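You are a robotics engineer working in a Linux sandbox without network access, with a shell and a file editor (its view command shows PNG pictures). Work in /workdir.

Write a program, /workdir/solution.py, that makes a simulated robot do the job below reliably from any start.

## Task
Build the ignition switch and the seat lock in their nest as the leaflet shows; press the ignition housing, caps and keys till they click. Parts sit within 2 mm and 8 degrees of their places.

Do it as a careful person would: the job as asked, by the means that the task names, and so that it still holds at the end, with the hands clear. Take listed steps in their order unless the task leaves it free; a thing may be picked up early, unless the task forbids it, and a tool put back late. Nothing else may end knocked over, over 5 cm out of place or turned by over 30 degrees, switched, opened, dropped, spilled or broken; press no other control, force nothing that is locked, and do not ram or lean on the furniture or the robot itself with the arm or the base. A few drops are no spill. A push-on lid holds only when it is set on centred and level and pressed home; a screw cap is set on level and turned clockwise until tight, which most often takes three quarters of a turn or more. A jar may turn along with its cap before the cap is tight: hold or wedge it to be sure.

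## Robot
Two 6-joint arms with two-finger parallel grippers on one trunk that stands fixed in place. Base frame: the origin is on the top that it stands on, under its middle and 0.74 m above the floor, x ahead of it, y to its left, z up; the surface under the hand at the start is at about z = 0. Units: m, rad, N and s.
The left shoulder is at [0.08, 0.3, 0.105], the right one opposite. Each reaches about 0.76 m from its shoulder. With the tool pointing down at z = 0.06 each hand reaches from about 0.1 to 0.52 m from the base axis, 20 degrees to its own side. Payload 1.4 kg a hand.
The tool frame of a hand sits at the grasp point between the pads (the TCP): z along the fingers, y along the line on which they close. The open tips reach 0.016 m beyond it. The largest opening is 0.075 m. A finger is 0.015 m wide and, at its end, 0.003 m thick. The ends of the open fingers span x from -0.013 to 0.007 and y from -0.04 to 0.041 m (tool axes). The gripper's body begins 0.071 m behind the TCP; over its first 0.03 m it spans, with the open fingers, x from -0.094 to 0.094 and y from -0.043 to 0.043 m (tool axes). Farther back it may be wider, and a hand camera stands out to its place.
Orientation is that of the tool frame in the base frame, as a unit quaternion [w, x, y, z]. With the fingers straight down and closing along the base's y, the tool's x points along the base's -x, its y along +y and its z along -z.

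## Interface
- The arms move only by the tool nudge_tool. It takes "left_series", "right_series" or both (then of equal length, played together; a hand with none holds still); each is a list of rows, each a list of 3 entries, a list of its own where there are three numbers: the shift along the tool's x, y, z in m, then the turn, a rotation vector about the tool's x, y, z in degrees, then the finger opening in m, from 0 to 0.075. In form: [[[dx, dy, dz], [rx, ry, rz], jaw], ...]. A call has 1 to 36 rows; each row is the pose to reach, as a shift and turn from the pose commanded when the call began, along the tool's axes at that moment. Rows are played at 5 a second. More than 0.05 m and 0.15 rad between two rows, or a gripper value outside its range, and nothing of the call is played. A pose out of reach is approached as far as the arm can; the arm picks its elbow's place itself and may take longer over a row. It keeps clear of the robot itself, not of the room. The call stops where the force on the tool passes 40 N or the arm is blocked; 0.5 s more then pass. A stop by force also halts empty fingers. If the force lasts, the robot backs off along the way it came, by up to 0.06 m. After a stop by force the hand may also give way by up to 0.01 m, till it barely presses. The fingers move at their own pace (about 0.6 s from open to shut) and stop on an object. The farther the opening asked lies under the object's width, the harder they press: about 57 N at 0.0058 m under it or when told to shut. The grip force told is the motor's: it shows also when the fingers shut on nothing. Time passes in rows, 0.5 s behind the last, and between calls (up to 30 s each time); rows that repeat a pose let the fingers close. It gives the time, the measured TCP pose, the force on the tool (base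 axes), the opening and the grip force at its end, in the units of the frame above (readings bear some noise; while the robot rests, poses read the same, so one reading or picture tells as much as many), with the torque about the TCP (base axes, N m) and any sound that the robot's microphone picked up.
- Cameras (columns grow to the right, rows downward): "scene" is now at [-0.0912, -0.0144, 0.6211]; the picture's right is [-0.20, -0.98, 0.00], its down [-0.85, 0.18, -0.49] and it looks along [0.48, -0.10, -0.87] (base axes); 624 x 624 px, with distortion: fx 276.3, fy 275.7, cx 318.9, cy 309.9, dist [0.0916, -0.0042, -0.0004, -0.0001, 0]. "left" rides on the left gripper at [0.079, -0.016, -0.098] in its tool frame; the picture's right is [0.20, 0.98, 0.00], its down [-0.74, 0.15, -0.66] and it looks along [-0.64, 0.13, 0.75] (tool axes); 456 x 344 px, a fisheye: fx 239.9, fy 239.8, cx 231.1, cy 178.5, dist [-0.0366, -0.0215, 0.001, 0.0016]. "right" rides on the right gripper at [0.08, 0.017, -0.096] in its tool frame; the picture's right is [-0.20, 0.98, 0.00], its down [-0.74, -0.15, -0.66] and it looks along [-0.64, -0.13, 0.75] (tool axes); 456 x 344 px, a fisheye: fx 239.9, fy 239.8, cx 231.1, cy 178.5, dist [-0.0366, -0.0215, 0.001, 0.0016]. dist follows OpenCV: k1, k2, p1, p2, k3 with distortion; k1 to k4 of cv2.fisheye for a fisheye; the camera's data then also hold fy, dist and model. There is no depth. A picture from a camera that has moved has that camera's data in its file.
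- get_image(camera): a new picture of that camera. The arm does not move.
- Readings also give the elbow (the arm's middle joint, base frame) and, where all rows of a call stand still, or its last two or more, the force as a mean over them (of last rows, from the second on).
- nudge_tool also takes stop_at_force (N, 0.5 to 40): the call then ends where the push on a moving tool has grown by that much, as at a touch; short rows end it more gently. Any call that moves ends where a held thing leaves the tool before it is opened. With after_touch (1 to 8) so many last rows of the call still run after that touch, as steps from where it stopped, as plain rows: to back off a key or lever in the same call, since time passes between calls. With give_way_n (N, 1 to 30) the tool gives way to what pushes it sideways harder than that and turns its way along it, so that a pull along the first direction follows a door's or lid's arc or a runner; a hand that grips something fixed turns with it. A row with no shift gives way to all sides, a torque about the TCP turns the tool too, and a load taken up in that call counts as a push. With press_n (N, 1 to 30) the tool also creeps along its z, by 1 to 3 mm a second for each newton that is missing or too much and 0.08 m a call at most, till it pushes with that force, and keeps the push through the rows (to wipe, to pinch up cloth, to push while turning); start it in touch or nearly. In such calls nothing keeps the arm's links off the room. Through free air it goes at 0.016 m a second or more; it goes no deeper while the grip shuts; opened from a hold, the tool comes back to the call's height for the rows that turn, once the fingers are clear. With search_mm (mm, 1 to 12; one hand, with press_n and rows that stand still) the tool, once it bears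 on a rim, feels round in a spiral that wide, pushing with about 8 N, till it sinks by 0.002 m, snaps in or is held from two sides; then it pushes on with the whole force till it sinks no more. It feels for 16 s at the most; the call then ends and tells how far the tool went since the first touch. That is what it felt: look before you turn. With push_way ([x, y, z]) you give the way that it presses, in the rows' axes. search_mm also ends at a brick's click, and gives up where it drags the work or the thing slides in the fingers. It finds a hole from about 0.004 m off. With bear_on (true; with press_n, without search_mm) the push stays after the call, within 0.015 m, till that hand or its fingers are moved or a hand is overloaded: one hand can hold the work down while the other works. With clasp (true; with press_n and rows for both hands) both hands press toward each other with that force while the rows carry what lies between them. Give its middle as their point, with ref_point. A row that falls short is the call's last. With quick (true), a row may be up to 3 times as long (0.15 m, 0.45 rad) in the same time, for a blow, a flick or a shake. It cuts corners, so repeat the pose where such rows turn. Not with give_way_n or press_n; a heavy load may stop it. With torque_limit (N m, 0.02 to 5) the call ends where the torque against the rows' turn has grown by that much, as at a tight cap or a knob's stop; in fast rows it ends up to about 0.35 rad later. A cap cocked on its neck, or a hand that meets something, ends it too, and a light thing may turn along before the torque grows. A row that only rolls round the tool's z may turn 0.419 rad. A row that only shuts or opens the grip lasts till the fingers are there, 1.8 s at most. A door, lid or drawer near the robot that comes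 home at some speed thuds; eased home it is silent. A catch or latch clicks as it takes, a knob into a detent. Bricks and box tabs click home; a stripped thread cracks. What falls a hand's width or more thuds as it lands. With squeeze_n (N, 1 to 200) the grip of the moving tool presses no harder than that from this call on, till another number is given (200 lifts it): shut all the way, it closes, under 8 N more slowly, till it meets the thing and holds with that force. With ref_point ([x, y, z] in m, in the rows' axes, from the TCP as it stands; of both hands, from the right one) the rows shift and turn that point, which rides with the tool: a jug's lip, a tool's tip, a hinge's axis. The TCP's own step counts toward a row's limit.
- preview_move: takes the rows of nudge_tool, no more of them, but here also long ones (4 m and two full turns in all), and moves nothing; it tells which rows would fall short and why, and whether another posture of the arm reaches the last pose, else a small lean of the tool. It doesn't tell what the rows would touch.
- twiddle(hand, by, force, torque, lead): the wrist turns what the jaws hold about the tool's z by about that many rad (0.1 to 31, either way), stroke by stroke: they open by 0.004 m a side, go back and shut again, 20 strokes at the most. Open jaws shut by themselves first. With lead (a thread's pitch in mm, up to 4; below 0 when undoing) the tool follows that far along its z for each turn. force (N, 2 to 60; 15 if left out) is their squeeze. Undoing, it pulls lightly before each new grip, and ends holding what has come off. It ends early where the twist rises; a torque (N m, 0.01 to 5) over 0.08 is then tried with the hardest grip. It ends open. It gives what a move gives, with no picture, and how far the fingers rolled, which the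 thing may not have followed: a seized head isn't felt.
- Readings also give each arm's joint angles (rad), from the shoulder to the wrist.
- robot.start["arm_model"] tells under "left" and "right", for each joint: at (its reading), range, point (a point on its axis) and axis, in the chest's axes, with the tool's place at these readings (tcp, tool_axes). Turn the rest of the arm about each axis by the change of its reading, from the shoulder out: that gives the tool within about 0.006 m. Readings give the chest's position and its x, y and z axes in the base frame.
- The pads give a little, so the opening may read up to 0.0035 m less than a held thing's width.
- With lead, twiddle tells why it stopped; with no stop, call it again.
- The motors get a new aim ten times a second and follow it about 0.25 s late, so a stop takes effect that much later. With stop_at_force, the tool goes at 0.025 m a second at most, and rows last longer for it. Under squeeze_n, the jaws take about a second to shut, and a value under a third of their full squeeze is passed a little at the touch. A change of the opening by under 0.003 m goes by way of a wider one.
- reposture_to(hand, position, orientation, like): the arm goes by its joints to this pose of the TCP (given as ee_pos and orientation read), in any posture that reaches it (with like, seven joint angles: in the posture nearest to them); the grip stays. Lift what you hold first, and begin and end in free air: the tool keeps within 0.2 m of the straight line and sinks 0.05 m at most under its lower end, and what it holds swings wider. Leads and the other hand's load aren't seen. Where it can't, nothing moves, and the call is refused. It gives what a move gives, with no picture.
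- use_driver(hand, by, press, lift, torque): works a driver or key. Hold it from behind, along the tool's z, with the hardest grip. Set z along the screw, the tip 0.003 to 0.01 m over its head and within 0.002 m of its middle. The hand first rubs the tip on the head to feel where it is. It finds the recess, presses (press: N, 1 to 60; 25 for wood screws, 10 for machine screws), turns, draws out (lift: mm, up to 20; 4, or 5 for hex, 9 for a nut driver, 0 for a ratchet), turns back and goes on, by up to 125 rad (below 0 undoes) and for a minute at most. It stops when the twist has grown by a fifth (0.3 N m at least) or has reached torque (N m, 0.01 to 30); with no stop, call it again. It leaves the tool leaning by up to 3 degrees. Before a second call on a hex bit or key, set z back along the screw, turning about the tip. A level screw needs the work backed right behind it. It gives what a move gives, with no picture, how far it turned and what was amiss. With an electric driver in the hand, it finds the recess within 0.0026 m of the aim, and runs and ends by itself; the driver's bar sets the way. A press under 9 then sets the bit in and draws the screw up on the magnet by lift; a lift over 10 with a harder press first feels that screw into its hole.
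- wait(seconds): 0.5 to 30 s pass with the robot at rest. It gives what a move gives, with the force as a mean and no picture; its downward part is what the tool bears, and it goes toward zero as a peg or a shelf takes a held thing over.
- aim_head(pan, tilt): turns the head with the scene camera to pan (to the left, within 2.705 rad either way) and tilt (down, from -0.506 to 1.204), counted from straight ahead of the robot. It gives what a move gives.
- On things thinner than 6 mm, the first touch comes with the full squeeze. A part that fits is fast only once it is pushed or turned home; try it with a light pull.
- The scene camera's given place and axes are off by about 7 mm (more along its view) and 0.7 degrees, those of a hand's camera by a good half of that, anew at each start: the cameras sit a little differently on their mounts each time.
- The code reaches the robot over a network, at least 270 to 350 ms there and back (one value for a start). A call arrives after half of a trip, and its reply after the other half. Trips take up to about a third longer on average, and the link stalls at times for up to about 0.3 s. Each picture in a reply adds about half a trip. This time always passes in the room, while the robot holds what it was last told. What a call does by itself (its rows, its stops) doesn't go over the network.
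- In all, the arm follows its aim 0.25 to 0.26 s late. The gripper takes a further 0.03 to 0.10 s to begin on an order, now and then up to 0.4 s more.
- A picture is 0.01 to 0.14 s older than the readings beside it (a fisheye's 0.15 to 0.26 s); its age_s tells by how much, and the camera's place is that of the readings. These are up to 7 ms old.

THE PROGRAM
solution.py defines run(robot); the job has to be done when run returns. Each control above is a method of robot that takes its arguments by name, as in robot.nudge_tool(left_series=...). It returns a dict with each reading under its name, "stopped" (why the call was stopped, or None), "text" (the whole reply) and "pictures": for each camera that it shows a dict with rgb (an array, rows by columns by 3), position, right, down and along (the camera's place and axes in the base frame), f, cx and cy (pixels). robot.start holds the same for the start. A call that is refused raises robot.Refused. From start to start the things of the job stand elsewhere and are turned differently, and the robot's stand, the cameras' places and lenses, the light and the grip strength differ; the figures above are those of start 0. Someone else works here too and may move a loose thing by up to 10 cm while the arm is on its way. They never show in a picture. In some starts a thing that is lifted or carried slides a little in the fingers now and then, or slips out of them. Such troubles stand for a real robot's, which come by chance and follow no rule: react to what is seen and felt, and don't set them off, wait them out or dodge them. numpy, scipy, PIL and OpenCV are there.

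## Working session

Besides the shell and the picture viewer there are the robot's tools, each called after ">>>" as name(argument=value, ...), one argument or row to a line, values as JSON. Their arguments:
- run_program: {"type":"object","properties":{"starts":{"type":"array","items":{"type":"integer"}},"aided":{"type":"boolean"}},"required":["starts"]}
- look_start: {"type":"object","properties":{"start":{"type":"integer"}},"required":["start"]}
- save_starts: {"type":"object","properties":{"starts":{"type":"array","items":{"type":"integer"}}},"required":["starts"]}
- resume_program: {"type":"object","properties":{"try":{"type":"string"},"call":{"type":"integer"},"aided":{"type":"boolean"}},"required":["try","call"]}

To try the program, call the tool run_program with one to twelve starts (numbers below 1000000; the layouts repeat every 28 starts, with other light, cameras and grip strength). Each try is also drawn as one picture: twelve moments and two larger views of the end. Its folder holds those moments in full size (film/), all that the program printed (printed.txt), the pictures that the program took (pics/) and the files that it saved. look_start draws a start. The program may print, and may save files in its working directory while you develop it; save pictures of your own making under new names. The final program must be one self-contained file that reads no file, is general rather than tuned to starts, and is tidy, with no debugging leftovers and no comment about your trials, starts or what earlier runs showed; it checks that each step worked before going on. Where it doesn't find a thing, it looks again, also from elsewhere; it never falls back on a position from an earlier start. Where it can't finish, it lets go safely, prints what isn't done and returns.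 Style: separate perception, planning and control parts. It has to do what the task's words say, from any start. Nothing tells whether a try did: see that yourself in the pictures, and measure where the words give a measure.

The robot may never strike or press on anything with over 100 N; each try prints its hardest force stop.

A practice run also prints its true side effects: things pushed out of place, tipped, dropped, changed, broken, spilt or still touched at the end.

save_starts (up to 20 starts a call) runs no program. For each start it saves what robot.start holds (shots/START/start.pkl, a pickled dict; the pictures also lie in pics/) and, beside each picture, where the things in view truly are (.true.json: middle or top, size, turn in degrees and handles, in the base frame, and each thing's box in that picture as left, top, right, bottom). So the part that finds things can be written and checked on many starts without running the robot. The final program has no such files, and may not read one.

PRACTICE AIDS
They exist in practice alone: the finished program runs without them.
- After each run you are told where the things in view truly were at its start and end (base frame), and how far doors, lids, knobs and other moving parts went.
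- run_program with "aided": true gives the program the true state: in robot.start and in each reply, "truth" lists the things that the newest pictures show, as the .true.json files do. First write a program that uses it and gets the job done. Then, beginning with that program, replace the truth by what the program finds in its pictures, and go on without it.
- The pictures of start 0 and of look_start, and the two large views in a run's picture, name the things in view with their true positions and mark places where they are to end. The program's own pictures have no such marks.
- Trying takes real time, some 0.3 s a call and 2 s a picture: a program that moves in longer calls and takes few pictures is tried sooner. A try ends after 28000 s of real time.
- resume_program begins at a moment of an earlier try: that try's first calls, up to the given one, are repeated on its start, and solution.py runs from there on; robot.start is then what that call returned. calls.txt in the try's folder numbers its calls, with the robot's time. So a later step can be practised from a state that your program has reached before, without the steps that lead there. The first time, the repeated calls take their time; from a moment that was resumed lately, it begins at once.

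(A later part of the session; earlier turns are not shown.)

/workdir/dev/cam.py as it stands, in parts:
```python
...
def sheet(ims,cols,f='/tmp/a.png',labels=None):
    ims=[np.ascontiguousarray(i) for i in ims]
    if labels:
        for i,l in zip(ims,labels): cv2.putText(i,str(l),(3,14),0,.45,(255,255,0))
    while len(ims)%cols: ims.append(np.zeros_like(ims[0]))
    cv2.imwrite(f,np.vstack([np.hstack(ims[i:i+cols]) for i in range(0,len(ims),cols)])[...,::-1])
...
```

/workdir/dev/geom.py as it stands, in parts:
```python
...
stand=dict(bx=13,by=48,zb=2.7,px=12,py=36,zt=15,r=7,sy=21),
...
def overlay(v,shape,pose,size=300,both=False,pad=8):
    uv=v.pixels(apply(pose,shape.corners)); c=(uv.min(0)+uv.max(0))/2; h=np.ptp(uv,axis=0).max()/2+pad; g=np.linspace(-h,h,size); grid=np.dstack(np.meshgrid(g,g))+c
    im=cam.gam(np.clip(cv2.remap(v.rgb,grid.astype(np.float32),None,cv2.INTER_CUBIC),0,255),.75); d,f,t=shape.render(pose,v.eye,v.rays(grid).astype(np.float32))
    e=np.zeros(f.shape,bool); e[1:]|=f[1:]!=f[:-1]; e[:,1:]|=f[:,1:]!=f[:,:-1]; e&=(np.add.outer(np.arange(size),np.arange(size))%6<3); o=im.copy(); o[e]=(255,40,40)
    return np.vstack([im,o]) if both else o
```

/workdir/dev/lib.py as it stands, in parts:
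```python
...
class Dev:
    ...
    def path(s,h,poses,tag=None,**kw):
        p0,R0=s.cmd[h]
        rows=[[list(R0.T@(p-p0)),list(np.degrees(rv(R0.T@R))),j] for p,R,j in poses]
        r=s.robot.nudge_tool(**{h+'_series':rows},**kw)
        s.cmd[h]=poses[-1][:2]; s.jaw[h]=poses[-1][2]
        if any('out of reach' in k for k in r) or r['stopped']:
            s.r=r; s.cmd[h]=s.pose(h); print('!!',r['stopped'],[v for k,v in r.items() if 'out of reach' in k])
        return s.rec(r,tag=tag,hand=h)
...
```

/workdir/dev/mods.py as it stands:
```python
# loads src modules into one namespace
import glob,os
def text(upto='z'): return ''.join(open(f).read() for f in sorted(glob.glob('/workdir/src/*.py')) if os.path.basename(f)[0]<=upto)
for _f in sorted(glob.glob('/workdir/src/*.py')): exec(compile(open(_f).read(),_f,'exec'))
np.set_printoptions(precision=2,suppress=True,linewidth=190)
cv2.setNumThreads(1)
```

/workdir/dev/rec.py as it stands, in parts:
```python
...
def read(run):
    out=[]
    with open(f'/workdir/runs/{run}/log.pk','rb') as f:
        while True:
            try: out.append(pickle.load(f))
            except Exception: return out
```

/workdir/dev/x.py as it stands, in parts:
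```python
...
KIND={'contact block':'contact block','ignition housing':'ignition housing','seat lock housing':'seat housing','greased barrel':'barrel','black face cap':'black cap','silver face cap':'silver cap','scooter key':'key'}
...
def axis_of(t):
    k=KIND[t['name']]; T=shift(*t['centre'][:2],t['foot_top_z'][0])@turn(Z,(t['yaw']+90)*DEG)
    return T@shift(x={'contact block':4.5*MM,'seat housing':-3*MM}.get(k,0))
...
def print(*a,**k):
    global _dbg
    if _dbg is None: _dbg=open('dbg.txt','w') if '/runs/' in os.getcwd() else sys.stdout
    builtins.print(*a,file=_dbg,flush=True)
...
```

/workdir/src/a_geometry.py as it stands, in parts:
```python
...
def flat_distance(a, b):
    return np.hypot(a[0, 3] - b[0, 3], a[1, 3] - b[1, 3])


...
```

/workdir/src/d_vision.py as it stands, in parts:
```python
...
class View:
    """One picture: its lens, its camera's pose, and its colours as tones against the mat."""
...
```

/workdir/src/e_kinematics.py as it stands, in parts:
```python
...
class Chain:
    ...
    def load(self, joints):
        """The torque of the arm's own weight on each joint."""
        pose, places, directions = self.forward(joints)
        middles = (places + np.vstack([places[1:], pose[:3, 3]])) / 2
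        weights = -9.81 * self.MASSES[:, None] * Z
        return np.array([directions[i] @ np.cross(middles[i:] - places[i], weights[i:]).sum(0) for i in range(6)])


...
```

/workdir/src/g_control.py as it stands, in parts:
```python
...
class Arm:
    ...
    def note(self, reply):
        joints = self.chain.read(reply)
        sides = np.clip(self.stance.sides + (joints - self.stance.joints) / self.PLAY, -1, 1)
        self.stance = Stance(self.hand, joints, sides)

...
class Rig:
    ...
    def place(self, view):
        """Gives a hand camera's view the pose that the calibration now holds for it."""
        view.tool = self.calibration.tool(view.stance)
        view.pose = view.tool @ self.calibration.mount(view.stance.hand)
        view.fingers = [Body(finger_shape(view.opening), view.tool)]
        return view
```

```bash
cd /workdir; cat dev/cam.py dev/geom.py dev/ba.py dev/t6.py dev/feas.py dev/lay.py; ls runs shots; cat shots/0/pics/000_scene.true.json | head -c 3000
```

```text
import numpy as np, cv2, pickle
def project(pic,P,R=None,c=None):
    R=np.array([pic['right'],pic['down'],pic['along']]).T if R is None else R; c=pic['position'] if c is None else c
    X=(np.asarray(P,float)-c)@R; return proj_cam(pic,X)
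def proj_cam(pic,X):
    k=pic['dist']; r=np.hypot(X[...,0],X[...,1])+1e-12
    if pic['model']=='fisheye':
        t=np.arctan2(r,X[...,2]); t2=t*t; s=t*(1+t2*(k[0]+t2*(k[1]+t2*(k[2]+t2*k[3]))))/r
        x,y=X[...,0]*s,X[...,1]*s
    else:
        a,b=X[...,0]/X[...,2],X[...,1]/X[...,2]; r2=a*a+b*b; s=1+r2*(k[0]+r2*(k[1]+r2*k[4]))
        x=a*s+2*k[2]*a*b+k[3]*(r2+2*a*a); y=b*s+k[2]*(r2+2*b*b)+2*k[3]*a*b
    return np.stack([pic['f']*x+pic['cx'],pic['fy']*y+pic['cy']],-1)
def virtual(pic,T,half=0.03,n=400,up=(0,0,1)):
    """pinhole view aimed at T, upright"""
    c=pic['position']; z=np.array(T)-c; D=np.linalg.norm(z); z/=D; x=np.cross(z,up); x/=np.linalg.norm(x); y=np.cross(z,x)
    g=np.linspace(-half,half,n); u,v=np.meshgrid(g,g); P=np.array(T)+u[...,None]*x+v[...,None]*y
    uv=project(pic,P).astype(np.float32)
    return cv2.remap(pic['rgb'],uv[...,0],uv[...,1],cv2.INTER_CUBIC)
def gam(im,g=0.7): return (255*(im/255.)**g).astype(np.uint8)
def sheet(ims,cols,f='/tmp/a.png',labels=None):
    ims=[np.ascontiguousarray(i) for i in ims]
    if labels:
        for i,l in zip(ims,labels): cv2.putText(i,str(l),(3,14),0,.45,(255,255,0))
    while len(ims)%cols: ims.append(np.zeros_like(ims[0]))
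    cv2.imwrite(f,np.vstack([np.hstack(ims[i:i+cols]) for i in range(0,len(ims),cols)])[...,::-1])
def pics(run):
    return [(r,k,p) for r in pickle.load(open(f'/workdir/runs/{run}/log.pkl','rb')) for k,p in r['pictures'].items()]
def ortho(pic,c,z,half=(.06,.11),res=.00025,R=None,pos=None,grid=0):
    xs=np.arange(half[0],-half[0],-res); ys=np.arange(half[1],-half[1],-res)
    X,Y=np.meshgrid(xs,ys,indexing='ij'); P=np.stack([X+c[0],Y+c[1],X*0+z],-1)
    uv=project(pic,P,R,pos).astype(np.float32); im=cv2.remap(pic['rgb'],uv[...,0],uv[...,1],cv2.INTER_CUBIC)
    if grid:
        for v in np.arange(-20,21)*grid:
            i=int(round((half[0]-v)/res)); j=int(round((half[1]-v)/res)); col=(255,0,0) if v==0 else (255,255,0)
            if 0<=i<im.shape[0]: im[i,::4]=col
            if 0<=j<im.shape[1]: im[::4,j]=col
    return im
from mods import *
import json,os
PAINT=dict(base=((-.55,.2),(-.45,.28)),plate=((-.05,.55),(.28,.85)),floor=((-.5,.2),(-.45,.28)),label=((.15,.8),(.15,.8)),steel=((-.1,.1),(.05,.55)),
  zinc=((-.12,.12),(.0,.55)),bore=((-.25,.3),(-.6,.1)),black=((-.65,.08),(-.6,.25)),rotor=((.05,.6),(.35,.9)),slot=((-.15,.7),(.05,.8)),chrome=((-.03,.05),(0,.6)),
  blue=((-.15,-.6),(-.1,-.6)),dark=((-.75,.1),(-.75,.1)),finger=((-.62,.2),(-.58,.25)),barrel=((-.22,.12),(-.1,.6)),ear=((-.3,.1),(-.7,.1)),bow=((-.65,.08),(-.6,.2)))
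G=dict(
nest=dict(z0=0,bx=41.5,by=87.5,zb=2.7,px=30,py=70,zt=8.6,yi=32,ri=15.3,tw=6.45,tl=24.35,ys=-42,rs=11.3,lw=4.45,ll=17.35,pin=22,rp=2.3,zp=24,zq=28,l1w=23.2,l2w=17.3,lx=-35.9,lh=4.5,zf=3.2),
finger=dict(x0=4,b0=-9,t0=2,x1=4.5,b1=-16,t1=6.5,z1=-2,x2=7,b2=-38,t2=24,z2=-45,x3=8,b3=-42,t3=24,i0=0,i1=0,i2=1.5,zt=16),
block=dict(r=15,h=14,rr=10.5,hr=19,tw=6,tl=24,th=13,sl=4.4,sw=2.1,sd=15.5),
ignition=dict(r=14,h=21.5,rn=11,hn=29,rb=6.8,c1=1,c2=1,c3=1,c4=1.5,ey=22,er=7.5,e0=0,e1=3.5,eh=3.2,fl=5),
seat=dict(r=11,h=21.5,rn=10,hn=29,rb=6.8,c1=.8,c2=.7,c3=1,c4=1.5,ey=16,er=5,e0=12,e1=15,eh=2.2,ll=17,lw=4,lh=10,fl=4),
barrel=dict(r=6.4,z0=3,z1=28,rb=7.3,z2=30.5,rh=7.5,h=34,sl=4.2,sw=1.3,tl=4,tw=1.5),
black=dict(r=14,h=16,rh=5.5,c1=1,c2=.8,hi=13,ri=11.3),
silver=dict(r=12,h=15,rh=5.2,c1=.8,c2=.8,hi=12,ri=10.3),
key=dict(bw=12,bt=3,z0=29,z1=35,z2=45,h=51,w0=7,w3=7,lw=3.7,lt=1),
holder=dict(bx=13,by=48,zb=2.7,px=12,py=36,zt=25,sl=4.3,sw=1.4,sy=21),
stand=dict(bx=13,by=48,zb=2.7,px=12,py=36,zt=15,r=7,sy=21),
)
if os.path.exists('/workdir/dev/geom.json'):
    J=json.load(open('/workdir/dev/geom.json'))
    for k,v in J['G'].items(): G[k].update({a:b for a,b in v.items() if a in G[k]})
    PAINT.update(J['P'])
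for k,v in dict(edge=((.05,.1),(.2,.25)),lead=((0,.1),(0,.1)),head=((-.1,.1),(.05,.35)),blackedge=((-.2,0),(-.18,0)),chromeedge=((.1,.1),(.3,.3))).items(): PAINT.setdefault(k,v)
def store(names=(),paints=()):
    J=json.load(open('/workdir/dev/geom.json')) if os.path.exists('/workdir/dev/geom.json') else dict(G={},P={})
    for n in names: J['G'][n]={a:round(float(b),2) for a,b in G[n].items()}
    for n in paints: J['P'][n]=np.round(PAINT[n],2).tolist()
    json.dump(J,open('/workdir/dev/geom.json','w'))
class NP(Paint): pass
def P(n):
    p=NP(*map(tuple,PAINT[n])); p.name=n; return p
def make(name,g=None,jaw=0):
    g=type('G',(),G[name] if g is None else g)
    if name=='nest':
        s=[block(P('base'),g.z0,g.zb,g.bx,g.by),block(P('plate'),g.zb,g.zt,g.px,g.py),
           Cone(P('floor'),g.zf,g.zt+.01,g.ri,y=g.yi,cut=True),block(P('floor'),g.zf,g.zt+.01,g.tl/2,g.tw,x=-g.tl/2,y=g.yi,cut=True),
           Cone(P('floor'),g.zf,g.zt+.01,g.rs,y=g.ys,cut=True),block(P('floor'),g.zf,g.zt+.01,g.ll/2,g.lw,x=g.ll/2,y=g.ys,cut=True),
           block(P('label'),g.zb,g.zb+.1,g.lh,g.l1w,x=g.lx,y=g.yi),block(P('label'),g.zb,g.zb+.1,g.lh,g.l2w,x=g.lx,y=g.ys)]+[Cone(P('steel'),g.zt,g.zp,g.rp,y=g.yi+a*g.pin) for a in(-1,1)]
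    if name=='finger':
        L=[(-66,g.b3,g.x3,g.i2,g.t3),(g.z2,g.b2,g.x2,g.i2,g.t2),(g.z1,g.b1,g.x1,g.i1,g.t1),(g.zt,g.b0,g.x0,g.i0,g.t0)]; s=[]; j=jaw*500
        for a in(1,-1):
            M=[(z,b,x,*sorted([a*(j+i),a*(j+t)])) for z,b,x,i,t in L]; s+=[Wedge(P('finger'),u,v) for u,v in zip(M,M[1:])]
    if name=='block':
        s=[Cone(P('black'),0,g.h,g.r),block(P('black'),0,g.th,g.tl/2,g.tw,x=-g.tl/2),Cone(P('rotor'),g.h,g.hr,g.rr),block(P('slot'),g.sd,40,g.sw,g.sl,cut=True)]
    if name in('ignition','seat'):
        z,e=P('zinc'),P('edge')
        s=[Cone(z,0,g.h-g.c1,g.r),Cone(e,g.h-g.c1,g.h-.02,g.r,g.r-g.c1),Cone(z,g.h-1,g.h,g.r-g.c1-.02),Cone(z,g.h,g.hn-g.c2,g.rn),Cone(e,g.hn-g.c2,g.hn-.02,g.rn,g.rn-g.c2),Cone(z,g.hn-1,g.hn,g.rn-g.c2-.02),
           Cone(P('bore'),g.fl,g.hn,g.rb,cut=True),Cone(P('lead'),g.hn-g.c4,g.hn+.01,g.rb,g.rb+g.c3,cut=True),block(z,g.e0,g.e1-.01,g.er,g.ey)]
        for a in(-1,1): s+=[Cone(z,g.e0,g.e1,g.er,y=a*g.ey),Cone(P('ear'),g.e0-.1,g.e1+.1,g.eh,y=a*g.ey,cut=True)]
        if name=='seat': s+=[block(z,0,g.lh,g.ll/2-4,g.lw,x=g.ll/2+4)]
    if name=='barrel':
        s=[block(P('barrel'),0,g.z0,g.tw,g.tl),Cone(P('barrel'),g.z0,g.z1,g.r),Cone(P('blue'),g.z1,g.z2,g.rb),Cone(P('head'),g.z2,g.h,g.rh),block(P('dark'),g.h-6,40,g.sl,g.sw,cut=True)]
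    if name in('black','silver'):
        p=P('black' if name=='black' else 'chrome'); e=P('blackedge' if name=='black' else 'chromeedge')
        s=[Cone(p,0,g.h-g.c1,g.r),Cone(e,g.h-g.c1,g.h-.02,g.r,g.r-g.c1),Cone(p,g.h-1,g.h,g.r-g.c1-.02),Cone(P('dark'),.1,g.hi,g.ri,cut=True),Cone(p,g.hi-.1,g.h,g.rh,cut=True),Cone(e,g.h-g.c2,g.h+.01,g.rh,g.rh+g.c2,cut=True)]
    if name=='key':
        L=[(z,-w,w,-g.bt,g.bt) for z,w in((g.z0,g.w0),(g.z1,g.bw),(g.z2,g.bw),(g.h,g.w3))]
        s=[Wedge(P('bow'),u,v) for u,v in zip(L,L[1:])]+[block(P('steel'),0,g.z0,g.lw,g.lt)]
    if name in('holder','stand'):
        s=[block(P('base'),0,g.zb,g.bx,g.by),block(P('plate'),g.zb,g.zt,g.px,g.py)]+[block(P('floor'),6,60,g.sl,g.sw,y=a*g.sy,cut=True) if name=='holder' else Cone(P('floor'),3,60,g.r,y=a*g.sy,cut=True) for a in(-1,1)]
    return Shape(s)
import cam,lib,pickle
MOUNT=dict(left=twist(np.array([78.6,-16.3,-97.7,-599.4,-487.9,1303.5])*MM),right=twist(np.array([78.6,16.3,-97.7,-514.6,-632.2,1689.7])*MM))
_S=pickle.load(open('/workdir/shots/3/start.pkl','rb')); CH={h:Chain(_S,h) for h in HANDS}
def sides(run):
    L=pickle.load(open(f'/workdir/runs/{run}/log.pkl','rb')); st={h:np.zeros(6) for h in HANDS}; last={}; out=[]
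    for r in L:
        if 'clock' in r:
            for h in st:
                q=lib.joints(r,h)
                if h in last: st[h]=np.clip(st[h]+(q-last[h])/.003,-1,1)
                last[h]=q
        for k in r['pictures']: out.append(st[k].copy() if k in st else None)
    return out
def load(run,tags=None):
    out=[]; SD=sides(run)
    for i,(r,k,p) in enumerate(cam.pics(run)):
        if k=='scene' or (tags and not r['tag'].startswith(tags)): continue
        v=View(p); v.hand=k; v.run=run; v.tag=r['tag']; st=r['state']; v.truth=r['truth']; v.i=i; v.read=v.pose.copy()
        v.jaw=st[k+'_opening']; v.state=st; v.chain=CH[k]; v.q=CH[k].read(st); v.tool=CH[k].pose(v.q); v.pose=v.tool@MOUNT[k]; v.side=SD[i]
        v.fingers=[Body(make('finger',jaw=v.jaw),v.tool)]
        out.append(v)
    return out
def things(run):
    s=int(run.split('start')[1])%28; return json.load(open(f'/workdir/shots/{s}/pics/000_scene.true.json'))['things']
def nestpos(run):
    key=max([t['centre'] for t in things(run) if t['name']=='scooter key'],key=lambda c:c[1]); return shift(key[0]-.035,key[1]+.229,0)
def overlay(v,shape,pose,size=300,both=False,pad=8):
    uv=v.pixels(apply(pose,shape.corners)); c=(uv.min(0)+uv.max(0))/2; h=np.ptp(uv,axis=0).max()/2+pad; g=np.linspace(-h,h,size); grid=np.dstack(np.meshgrid(g,g))+c
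    im=cam.gam(np.clip(cv2.remap(v.rgb,grid.astype(np.float32),None,cv2.INTER_CUBIC),0,255),.75); d,f,t=shape.render(pose,v.eye,v.rays(grid).astype(np.float32))
    e=np.zeros(f.shape,bool); e[1:]|=f[1:]!=f[:-1]; e[:,1:]|=f[:,1:]!=f[:,:-1]; e&=(np.add.outer(np.arange(size),np.arange(size))%6<3); o=im.copy(); o[e]=(255,40,40)
    return np.vstack([im,o]) if both else o
from geom import *
def image(F,shape,pose):
    p=F.patch; _,face,tones=shape.render(pose,p.view.eye,p.rays); off=np.zeros((len(shape.faces)+1,2),np.float32); off[F.faces]=F.repaint[:len(F.faces)]
    return p.detail(blur(tones+off[face],F.sigma),F.SURROUND)[F.used]
def step(name,items,free,across=90,damp=1.,paints=True,d=.3):
    """items: dict(v,pose,prior(6 spread),prior_pose,hide,jaw)"""
    H=np.eye(len(free))/damp**2; b=np.zeros(len(free)); PA={}; like=[]
    for it in items:
        v=it['v']; sh=make(name,jaw=v.jaw)
        f=fit_pose(v,sh,it['p0'],it['spread'],it['hide'],start=it['pose'],across=(across,)); it['pose']=pose=f.pose; it['fit']=f; like.append(f.likeness)
        if f.likeness<it.get('min',.4): continue
        st=max(.6,v.size_of(Body(sh,pose))/across); F=Fitter(Patch(v,apply(pose,sh.corners),7*st,st,it['hide'])); F.explain(sh,pose)
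        if free:
            J=np.stack([(image(F,make(name,{**G[name],k:G[name][k]+d},v.jaw),pose)-image(F,make(name,{**G[name],k:G[name][k]-d},v.jaw),pose))/(2*d) for k in free],-1)
            A,g=F.normal_equations(np.concatenate([F.slopes(pose),J],-1)); pr=np.diag(1/np.square(it['spread'])); A[:6,:6]+=pr; g[:6]-=pr@untwist(inverse(it['p0'])@pose)
            K=A[6:,:6]@np.linalg.inv(A[:6,:6]); H+=A[6:,6:]-K@A[:6,6:]; b+=g[6:]-K@g[:6]
        if paints:   # regress tones on paint basis
            names=sorted({s.paint.name for s in sh.solids}); keep=sh.paints.copy(); lay=[]; own=np.array([s.paint.name for s in sh.solids for _ in s.faces])
            for n in names:
                sh.paints=(own==n)[:,None,None]*np.eye(2,dtype=np.float32); lay.append(sh.render(pose,v.eye,F.patch.rays)[2])
            B=F.patch.detail(blur(np.dstack(lay),F.sigma),6)[F.used]; y=F.patch.detail(blur(F.patch.tones,.6),6)[F.used]
            PA['A']=PA.get('A',0)+B.T@B; PA['b']=PA.get('b',0)+B.T@y
    if free:
        x=np.clip(np.linalg.solve(H,b),-1,1)
        for k,e in zip(free,x): G[name][k]=max(G[name][k]+e,.4)
    if paints and PA:
        p0=np.array([PAINT[n] for n in names]).reshape(-1,2); x=np.linalg.solve(PA['A']+5*np.eye(len(p0)),PA['b']+5*p0).reshape(-1,2,2)
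        for n,p in zip(names,x): PAINT[n]=p.round(2).tolist()
    print(name,'like %.3f'%np.median(like),' '.join('%s=%.2f'%(k,G[name][k]) for k in free),flush=True)
    return names if paints and PA else []
from ba import *
import t5,sys
KIND={'contact block':'block','ignition housing':'ignition','seat lock housing':'seat','greased barrel':'barrel','black face cap':'black','silver face cap':'silver','scooter key':'key'}
FIX=dict(block=('hr','sd'),ignition=('hn','e0','fl'),seat=('hn','fl'),barrel=('h','tl','tw','z0'),black=('h','hi','ri'),silver=('h','hi','ri'),key=('h','lw','lt'),holder=('sl','sw','sy'),stand=())
def axis_of(t):
    k=KIND[t['name']]; T=shift(*t['centre'][:2],t['foot_top_z'][0])@turn(Z,(t['yaw']+90)*DEG)
    return T@shift(x={'block':4.5*MM,'seat':-3*MM}.get(k,0))
def settle(v,sh,T,z):
    c=apply(T,sh.middle); d=c-v.eye; return frame(origin=d*(z-T[2,3])/d[2])@T
def gather(kind):
    items=[]
    for run in t5.R:
        C,_=t5.build(run); N=inverse(nestpos(run))
        tags=tuple(n for n in KIND if KIND[n]==kind) or dict(holder=('scooter key',),stand=('stand',))[kind]
        for v in load(run,tags):
            st=Stance(v.hand,v.q,v.side); tool=C.tool(st); v.pose=tool@C.mount(v.hand); v.fingers=[Body(make('finger',jaw=v.jaw),tool)]; v.stance=st
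            if kind in('holder','stand'):
                k=max([t['centre'] for t in things(run) if t['name']=='scooter key'],key=lambda c:c[1]); c=[shift(.035,-.25) if kind=='holder' else shift(.075,.25)]
            else: c=[N@axis_of(t) for t in v.truth if t['name'] in tags]
            c=[T for T in c if v.shows(T[:3,3],10) and np.linalg.norm(T[:3,3]-v.eye)<.26]
            if not c: continue
            T=min(c,key=lambda T:flat_distance(T,tool)); sh=make(kind)
            m=best_match(v,sh,[T],20 if kind=='stand' else 14,v.fingers); m=m._replace(pose=settle(v,sh,m.pose,T[2,3]))
            hide=v.fingers+([Body(make('key'),m.pose@shift(0,a*.021,.006)) for a in(-1,1)] if kind=='holder' else [])
            items.append(dict(v=v,pose=m.pose,p0=m.pose,true=T,score=m.score,spread=[.004,.004,.0007,.006,.006,1e-4 if kind in('black','silver') else .03],hide=hide,min=.35))
    return items
if __name__=='__main__':
  for kind in sys.argv[1:]:
    items=gather(kind); print(kind,len(items),np.sort([it['score'] for it in items]).round(2))
    for i in range(5): n=step(kind,items,[k for k in G[kind] if k not in FIX[kind]] if i else [],across=110 if kind in('holder','stand') else 80,d=.35,paints=kind not in('holder','stand'),damp=.7)
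    print({k:PAINT[k] for k in n}); store([kind],n)
    E=np.array([untwist(inverse(it['true'])@it['pose']) for it in items])/t5.U; print('err',np.median(E,0),E.std(0))
    cam.sheet([overlay(it['v'],make(kind),it['pose'],220,True) for it in items[::len(items)//8][:8]],8,f'/tmp/{kind}.png')
from x import *
class R: pass
for s in range(28):
    r=R(); r.start=pickle.load(open(f'/workdir/shots/{s}/start.pkl','rb')); T=json.load(open(f'/workdir/shots/{s}/pics/000_scene.true.json'))['things']; rig=Rig(r)
    key=max([t['centre'] for t in T if t['name']=='scooter key'],key=lambda c:c[1]); C=rig.calibration; C.stand=inverse(shift(key[0]-.035,key[1]+.229,0))
    parts=[(KIND[t['name']],C.stand@axis_of(t)) for t in T if t['name'] in KIND]; out=[]
    for kind,home,rim in STEPS:
        opts=[(choose(rig,kind,p,home),j) for j,(k,p) in enumerate(parts) if k==kind]; n=len(opts); opts=[o for o in opts if o[0]]
        if not opts: out.append('  --- ' if n else '  ??? '); continue
        (c,arm,g,h),j=min(opts,key=lambda o:o[0][0]); parts.pop(j); out.append('%s%5.2f'%(arm.hand[0],c))
    print(s,' '.join(out))
from geom import *
KIND={'contact block':'block','ignition housing':'ignition','seat lock housing':'seat','greased barrel':'barrel','black face cap':'black','silver face cap':'silver','scooter key':'key'}
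ims=[]
for s in range(28):
    T=json.load(open(f'/workdir/shots/{s}/pics/000_scene.true.json'))['things']; im=np.full((260,400,3),230,np.uint8)
    f=lambda x,y:(int(200-y*380),int(250-x*380))
    for y in(.3,-.3): cv2.circle(im,f(.06,y),14,(0,0,0),1); cv2.circle(im,f(.06,y),int(.45*380),(170,170,170),1)
    keys=[t['centre'] for t in T if t['name']=='scooter key']
    if keys:
        k=max(keys,key=lambda c:c[1]); N=np.array([k[0]-.035,k[1]+.229])
        for c,h in((N,(.042,.088)),(N+[.035,-.25],(.017,.053)),(N+[.075,.257],(.017,.053))): cv2.rectangle(im,f(*(c-h)),f(*(c+h)),(90,90,90),1)
    for t in T:
        if t['name'] in KIND: cv2.circle(im,f(*t['centre'][:2]),4,(200,0,0),-1); cv2.putText(im,KIND[t['name']][:3],f(t['centre'][0],t['centre'][1]-.012),0,.33,(0,0,160))
        elif t['name']=='leaflet': c=t['centre']; cv2.rectangle(im,f(c[0]-.095,c[1]-.21),f(c[0]+.095,c[1]+.21),(0,120,0),1)
    cv2.putText(im,str(s),(4,250),0,.6,(0,0,0)); ims.append(im)
cam.sheet(ims,4,'/tmp/a.png')
runs:
003_start1
004_start0
005_start0
005_start1
006_start12
006_start20
006_start4
006_start6
007_start0
007_start11
007_start20
007_start6
008_start10
008_start14
008_start15
008_start18
008_start2
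008_start3
008_start5
008_start8
009_start0
009_start2
009_start3
010_start10
010_start2
010_start3
010_start8
011_start15
011_start24
011_start4
011_start7

shots:
0
1
10
11
12
13
14
15
16
17
18
19
2
20
21
22
23
24
25
26
27
3
4
5
6
7
8
9
{"time_s": 0.0, "things": [{"name": "contact block", "centre": [0.387, -0.18, 0.01], "size": [0.03, 0.039, 0.019], "yaw": 18.0, "tilt": 0, "foot_top_z": [0.0, 0.019], "box": [330, 255, 344, 267]}, {"name": "seat lock housing", "centre": [0.256, -0.431, 0.015], "size": [0.042, 0.028, 0.029], "yaw": -177.0, "tilt": 0, "foot_top_z": [0.0, 0.029]}, {"name": "greased barrel", "centre": [0.188, 0.0, 0.017], "size": [0.015, 0.015, 0.034], "yaw": 46.0, "tilt": 0, "foot_top_z": [0.0, 0.034], "box": [282, 328, 289, 338]}, {"name": "greased barrel", "centre": [0.369, -0.058, 0.017], "size": [0.015, 0.015, 0.034], "yaw": 121.0, "tilt": 0, "foot_top_z": [0.0, 0.034], "box": [293, 265, 299, 276]}, {"name": "ignition housing", "centre": [0.177, 0.218, 0.015], "size": [0.059, 0.028, 0.029], "yaw": -167.0, "tilt": 0, "foot_top_z": [0.0, 0.029], "box": [183, 348, 201, 371]}, {"name": "black face cap", "centre": [0.34, 0.027, 0.008], "size": [0.028, 0.028, 0.016], "yaw": 103.0, "tilt": 0, "foot_top_z": [0.0, 0.016], "box": [261, 281, 273, 293]}, {"name": "silver face cap", "centre": [0.324, -0.226, 0.008], "size": [0.024, 0.024, 0.015], "yaw": 14.0, "tilt": 0, "foot_top_z": [0.0, 0.015], "box": [354, 270, 364, 280]}, {"name": "scooter key", "centre": [0.333, -0.331, 0.031], "size": [0.006, 0.024, 0.051], "yaw": -90.0, "tilt": 0, "foot_top_z": [0.006, 0.056], "box": [394, 252, 400, 262]}, {"name": "scooter key", "centre": [0.333, -0.373, 0.031], "size": [0.006, 0.024, 0.051], "yaw": -90.0, "tilt": 0, "foot_top_z": [0.006, 0.056], "box": [408, 249, 416, 260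]}, {"name": "stock carton", "centre": [0.65, 0.38, 0.045], "size": [0.16, 0.12, 0.09], "yaw": -84.0, "tilt": 0, "foot_top_z": [0.0, 0.09], "box": [75, 176, 165, 244]}, {"name": "leaflet", "centre": [0.585, -0.039, 0.133], "size": [0.42, 0.193, 0.265], "yaw": -90.0, "tilt": 0, "foot_top_z": [0.0, 0.265], "box": [162, 100, 352, 255]}, {"name": "stock carton", "centre": [0.66, -0.57, 0.045], "size": [0.16, 0.12, 0.09], "yaw": -94.0, "tilt": 0, "foot_top_z": [0.0, 0.09], "box": [403, 142, 442, 194]}]}
```

View /workdir/start0/pics/000_scene.png

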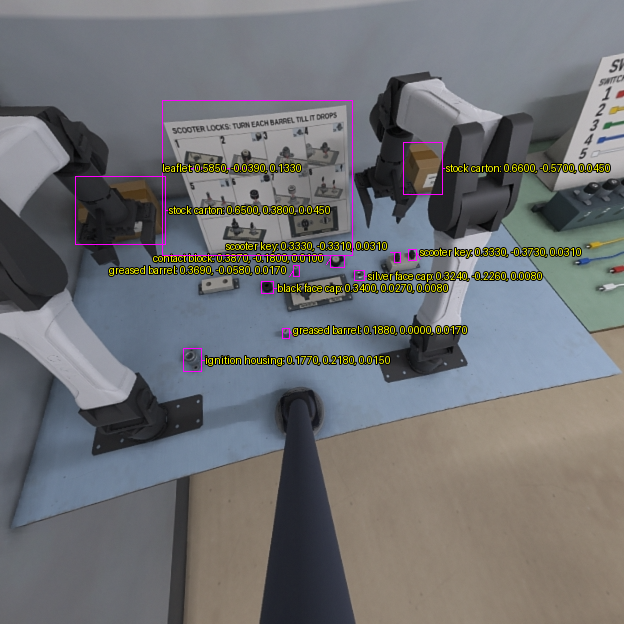

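```bash
cd /workdir/dev; OMP_NUM_THREADS=1 python lay.py; cp /tmp/a.png /tmp/lay.png; python - <<'E'
import pickle,cam,cv2,numpy as np
ims=[]
for s in (0,5,9,14,19,22):
    S=pickle.load(open(f'/workdir/shots/{s}/start.pkl','rb')); ims.append(cam.gam(S['pictures']['scene']['rgb'][60:520]))
    print(s,S['head pan, tilt'] if 'head pan, tilt' in S else [k for k in S], S['pictures']['scene']['position'])
cam.sheet(ims,3,'/tmp/b.png',labels=(0,5,9,14,19,22))
print(S.keys()); print(S['arm_model']['left'])
E
```

```text
0 [-0.206, 1.052] [-0.0912 -0.0144  0.6211]
5 [-0.188, 0.951] [-0.084  -0.0145  0.6287]
9 [-0.042, 0.965] [-0.0836 -0.0032  0.6275]
14 [0.173, 0.915] [-0.0814  0.0137  0.6315]
19 [0.291, 1.059] [-0.0931  0.0201  0.6207]
22 [0.175, 0.857] [-0.0781  0.0145  0.6362]
dict_keys(['stopped', 'text', 'clock', 'left_ee_pos', 'left_orientation', 'left_force', 'left_wrist_torque', 'left_opening', 'left_grasp_force', 'left_joint angles', 'left_elbow', 'right_ee_pos', 'right_orientation', 'right_force', 'right_wrist_torque', 'right_opening', 'right_grasp_force', 'right_joint angles', 'right_elbow', 'chest position', 'chest axes', 'head pan, tilt', 'pictures', 'arm_model'])
{'at': [0.00908, 0.43371, 0.0, 1.30446, 1.40761, 1.56347, 0.00873], 'range': [[-2.58309, 3.01942], [-1.53589, 2.05949], [0.0, 0.0], [0.03491, 3.05433], [-1.53589, 1.53589], [0.03491, 3.10669], [-2.05949, 2.05949]], 'point': [[0.06, 0.3, -0.0409], [0.08, 0.2998, 0.0], [0.08, 0.2998, 0.0], [0.1909, 0.2988, 0.2396], [0.4425, 0.2965, 0.2579], [0.4817, 0.2962, 0.1838], [0.442, 0.2963, 0.1486]], 'axis': [[0.0, 0.0, -1.0], [0.0091, 1.0, 0.0], [0.0, 0.0, 0.0], [0.0091, 1.0, 0.0], [0.0091, 1.0, 0.0], [1.0, -0.0091, -0.0043], [0.0044, 0.0073, 1.0]], 'slides': [False, False, False, False, False, False, False], 'tcp':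 [0.3975, 0.2953, 0.0178], 'tool_axes': [[-1.0, 0.0004, 0.0044], [0.0003, 1.0, -0.0073], [-0.0044, -0.0073, -1.0]]}
```

View /tmp/lay.png

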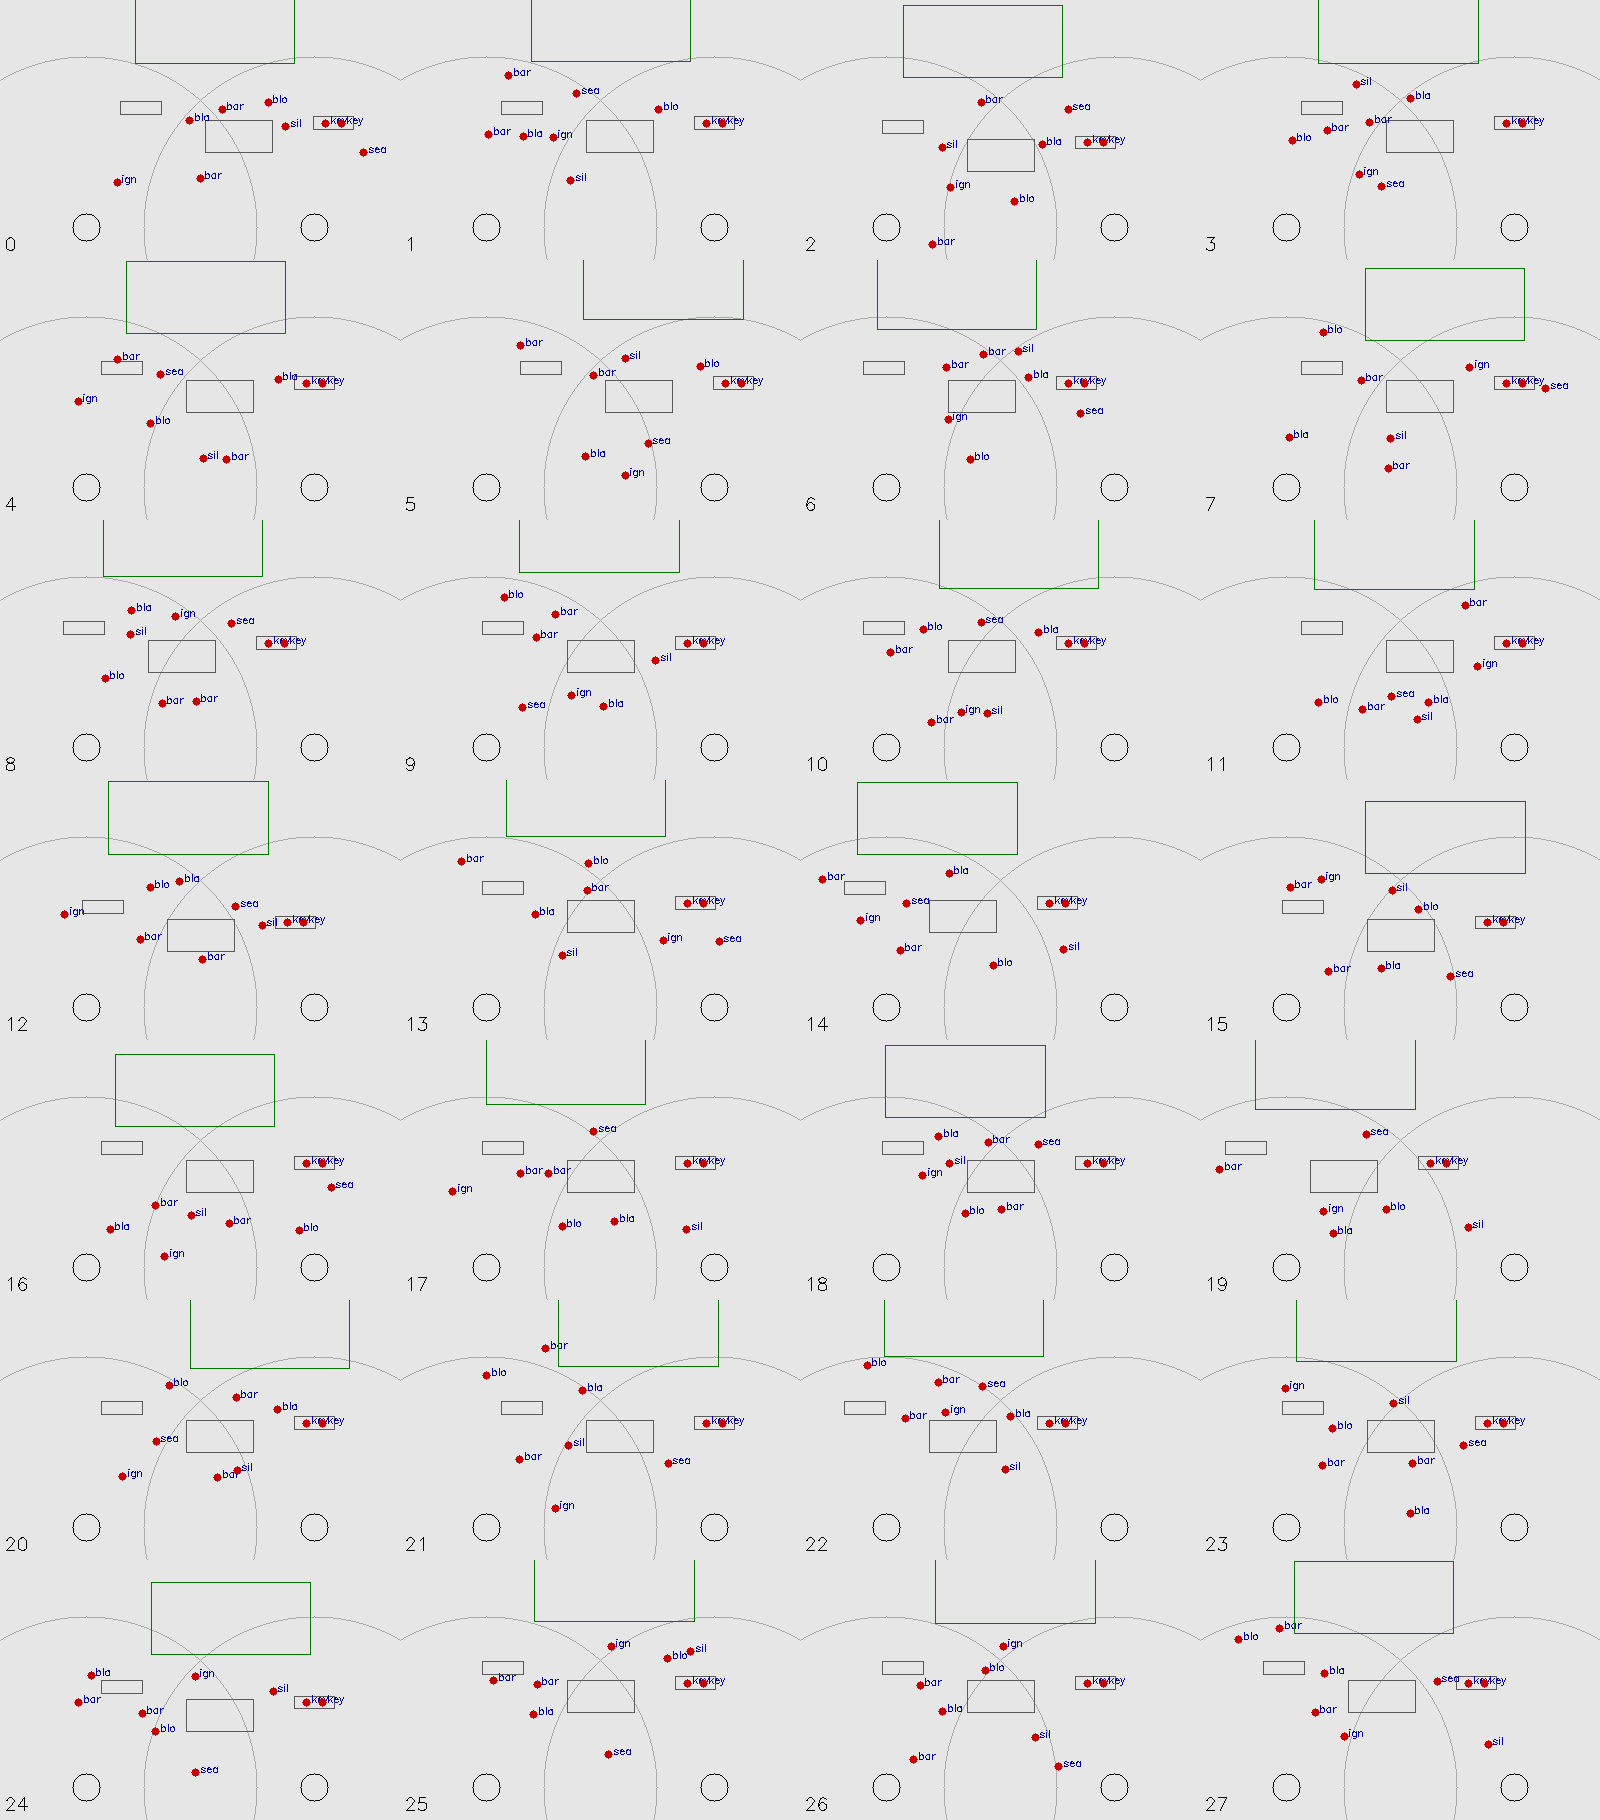

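View /tmp/b.png

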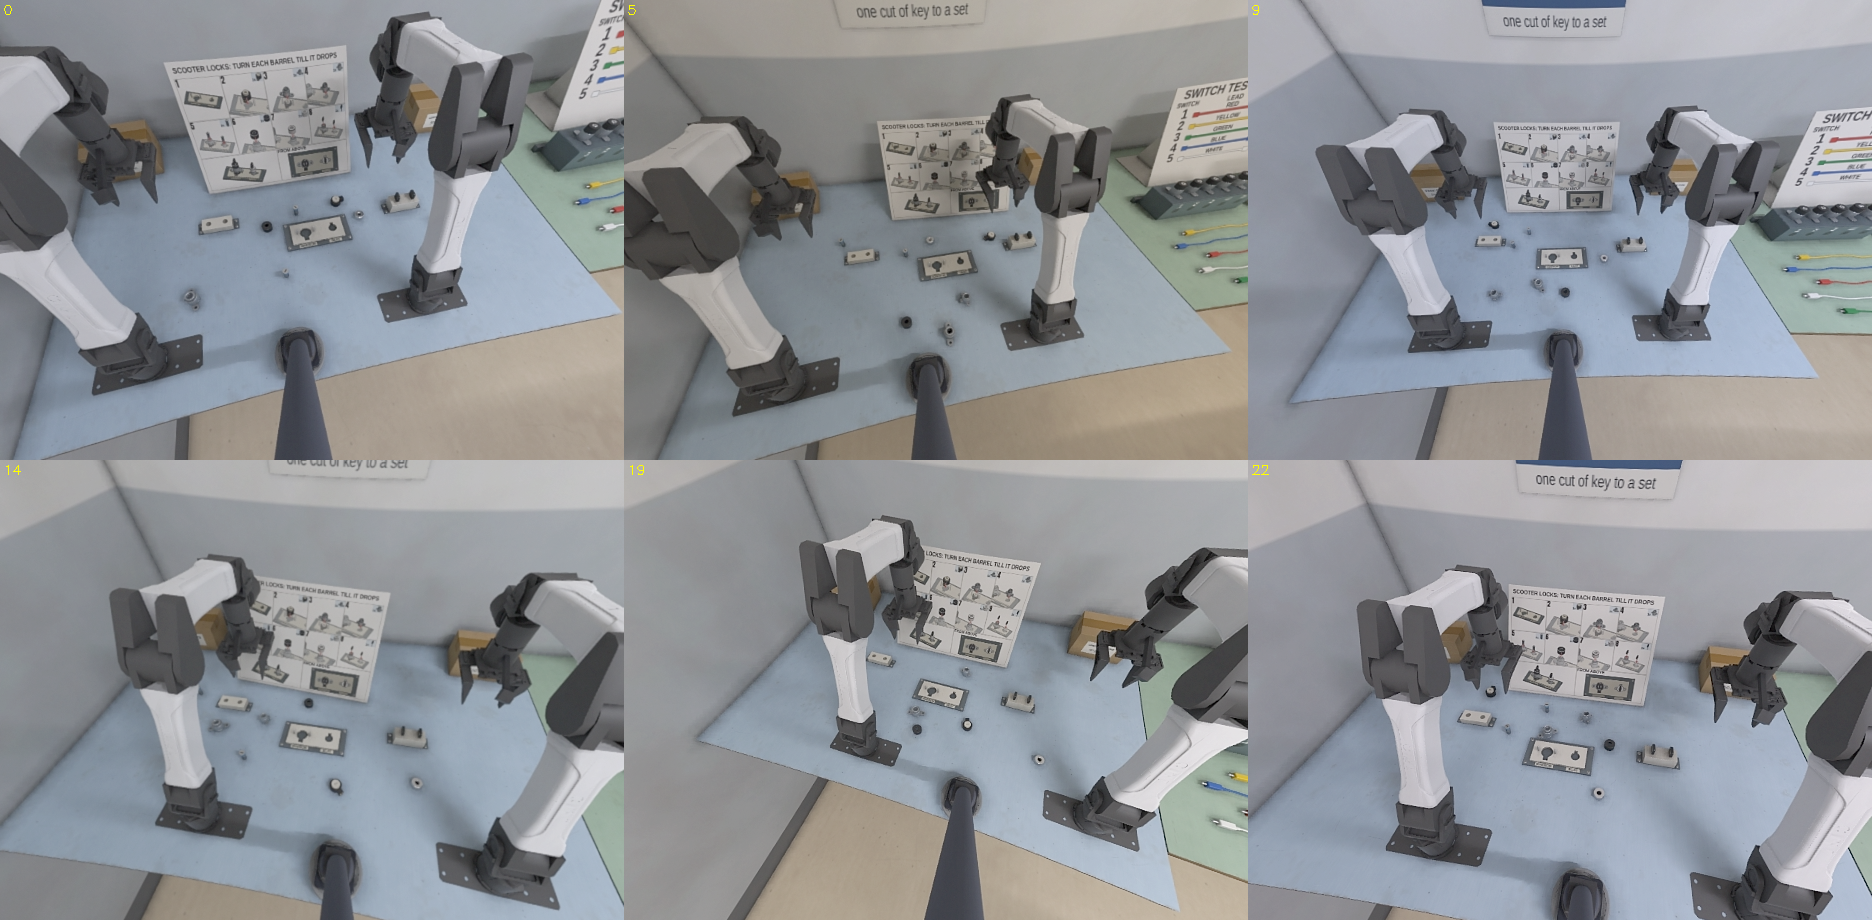

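```bash
cd /workdir/dev; cat > old.py <<'E'
# calibrated views of the naive runs 010/011
from x import *
import glob,cam,rec
from geom import overlay
def views(run):
    L=rec.read(run); f=max(glob.glob(f'/workdir/runs/{run}/[so]?.pkl'),key=os.path.getmtime); D=pickle.load(open(f,'rb'))
    class R: start=L[0][2]
    rig=Rig(R); C=rig.calibration; C.__dict__.update(D['C']); out=[]
    for i,(n,kw,r) in enumerate(L[1:],1):
        if n=='get_image':
            h=kw['camera']; v=View(r['pictures'][h]); v.stance=rig.arms[h].stance; v.opening=rig.arms[h].opening; rig.place(v); v.i=i; v.run=run
            v.true=[(KIND[t['name']],C.stand@axis_of(t),t['tilt']) for t in r.get('truth',[]) if t['name'] in KIND]; out.append(v)
        else:
            rig.reply=r
            for a in rig.arms.values(): a.note(r)
    return out
E
OMP_NUM_THREADS=1 python - <<'E'
from old import *
ims=[];lab=[]
for run in ('011_start4','011_start24'):
    V=views(run)
    for v in V[-12:]:
        ks=[T for k,T,t in v.true if k=='key']
        if not ks: continue
        T=min(ks,key=lambda T:flat_distance(T,v.tool)); 
        ims.append(overlay(v,SHAPES['key'],T,230,True)); lab.append(v.i)
cam.sheet(ims[:16],8,labels=lab)
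E
```

```text
(no output)
```

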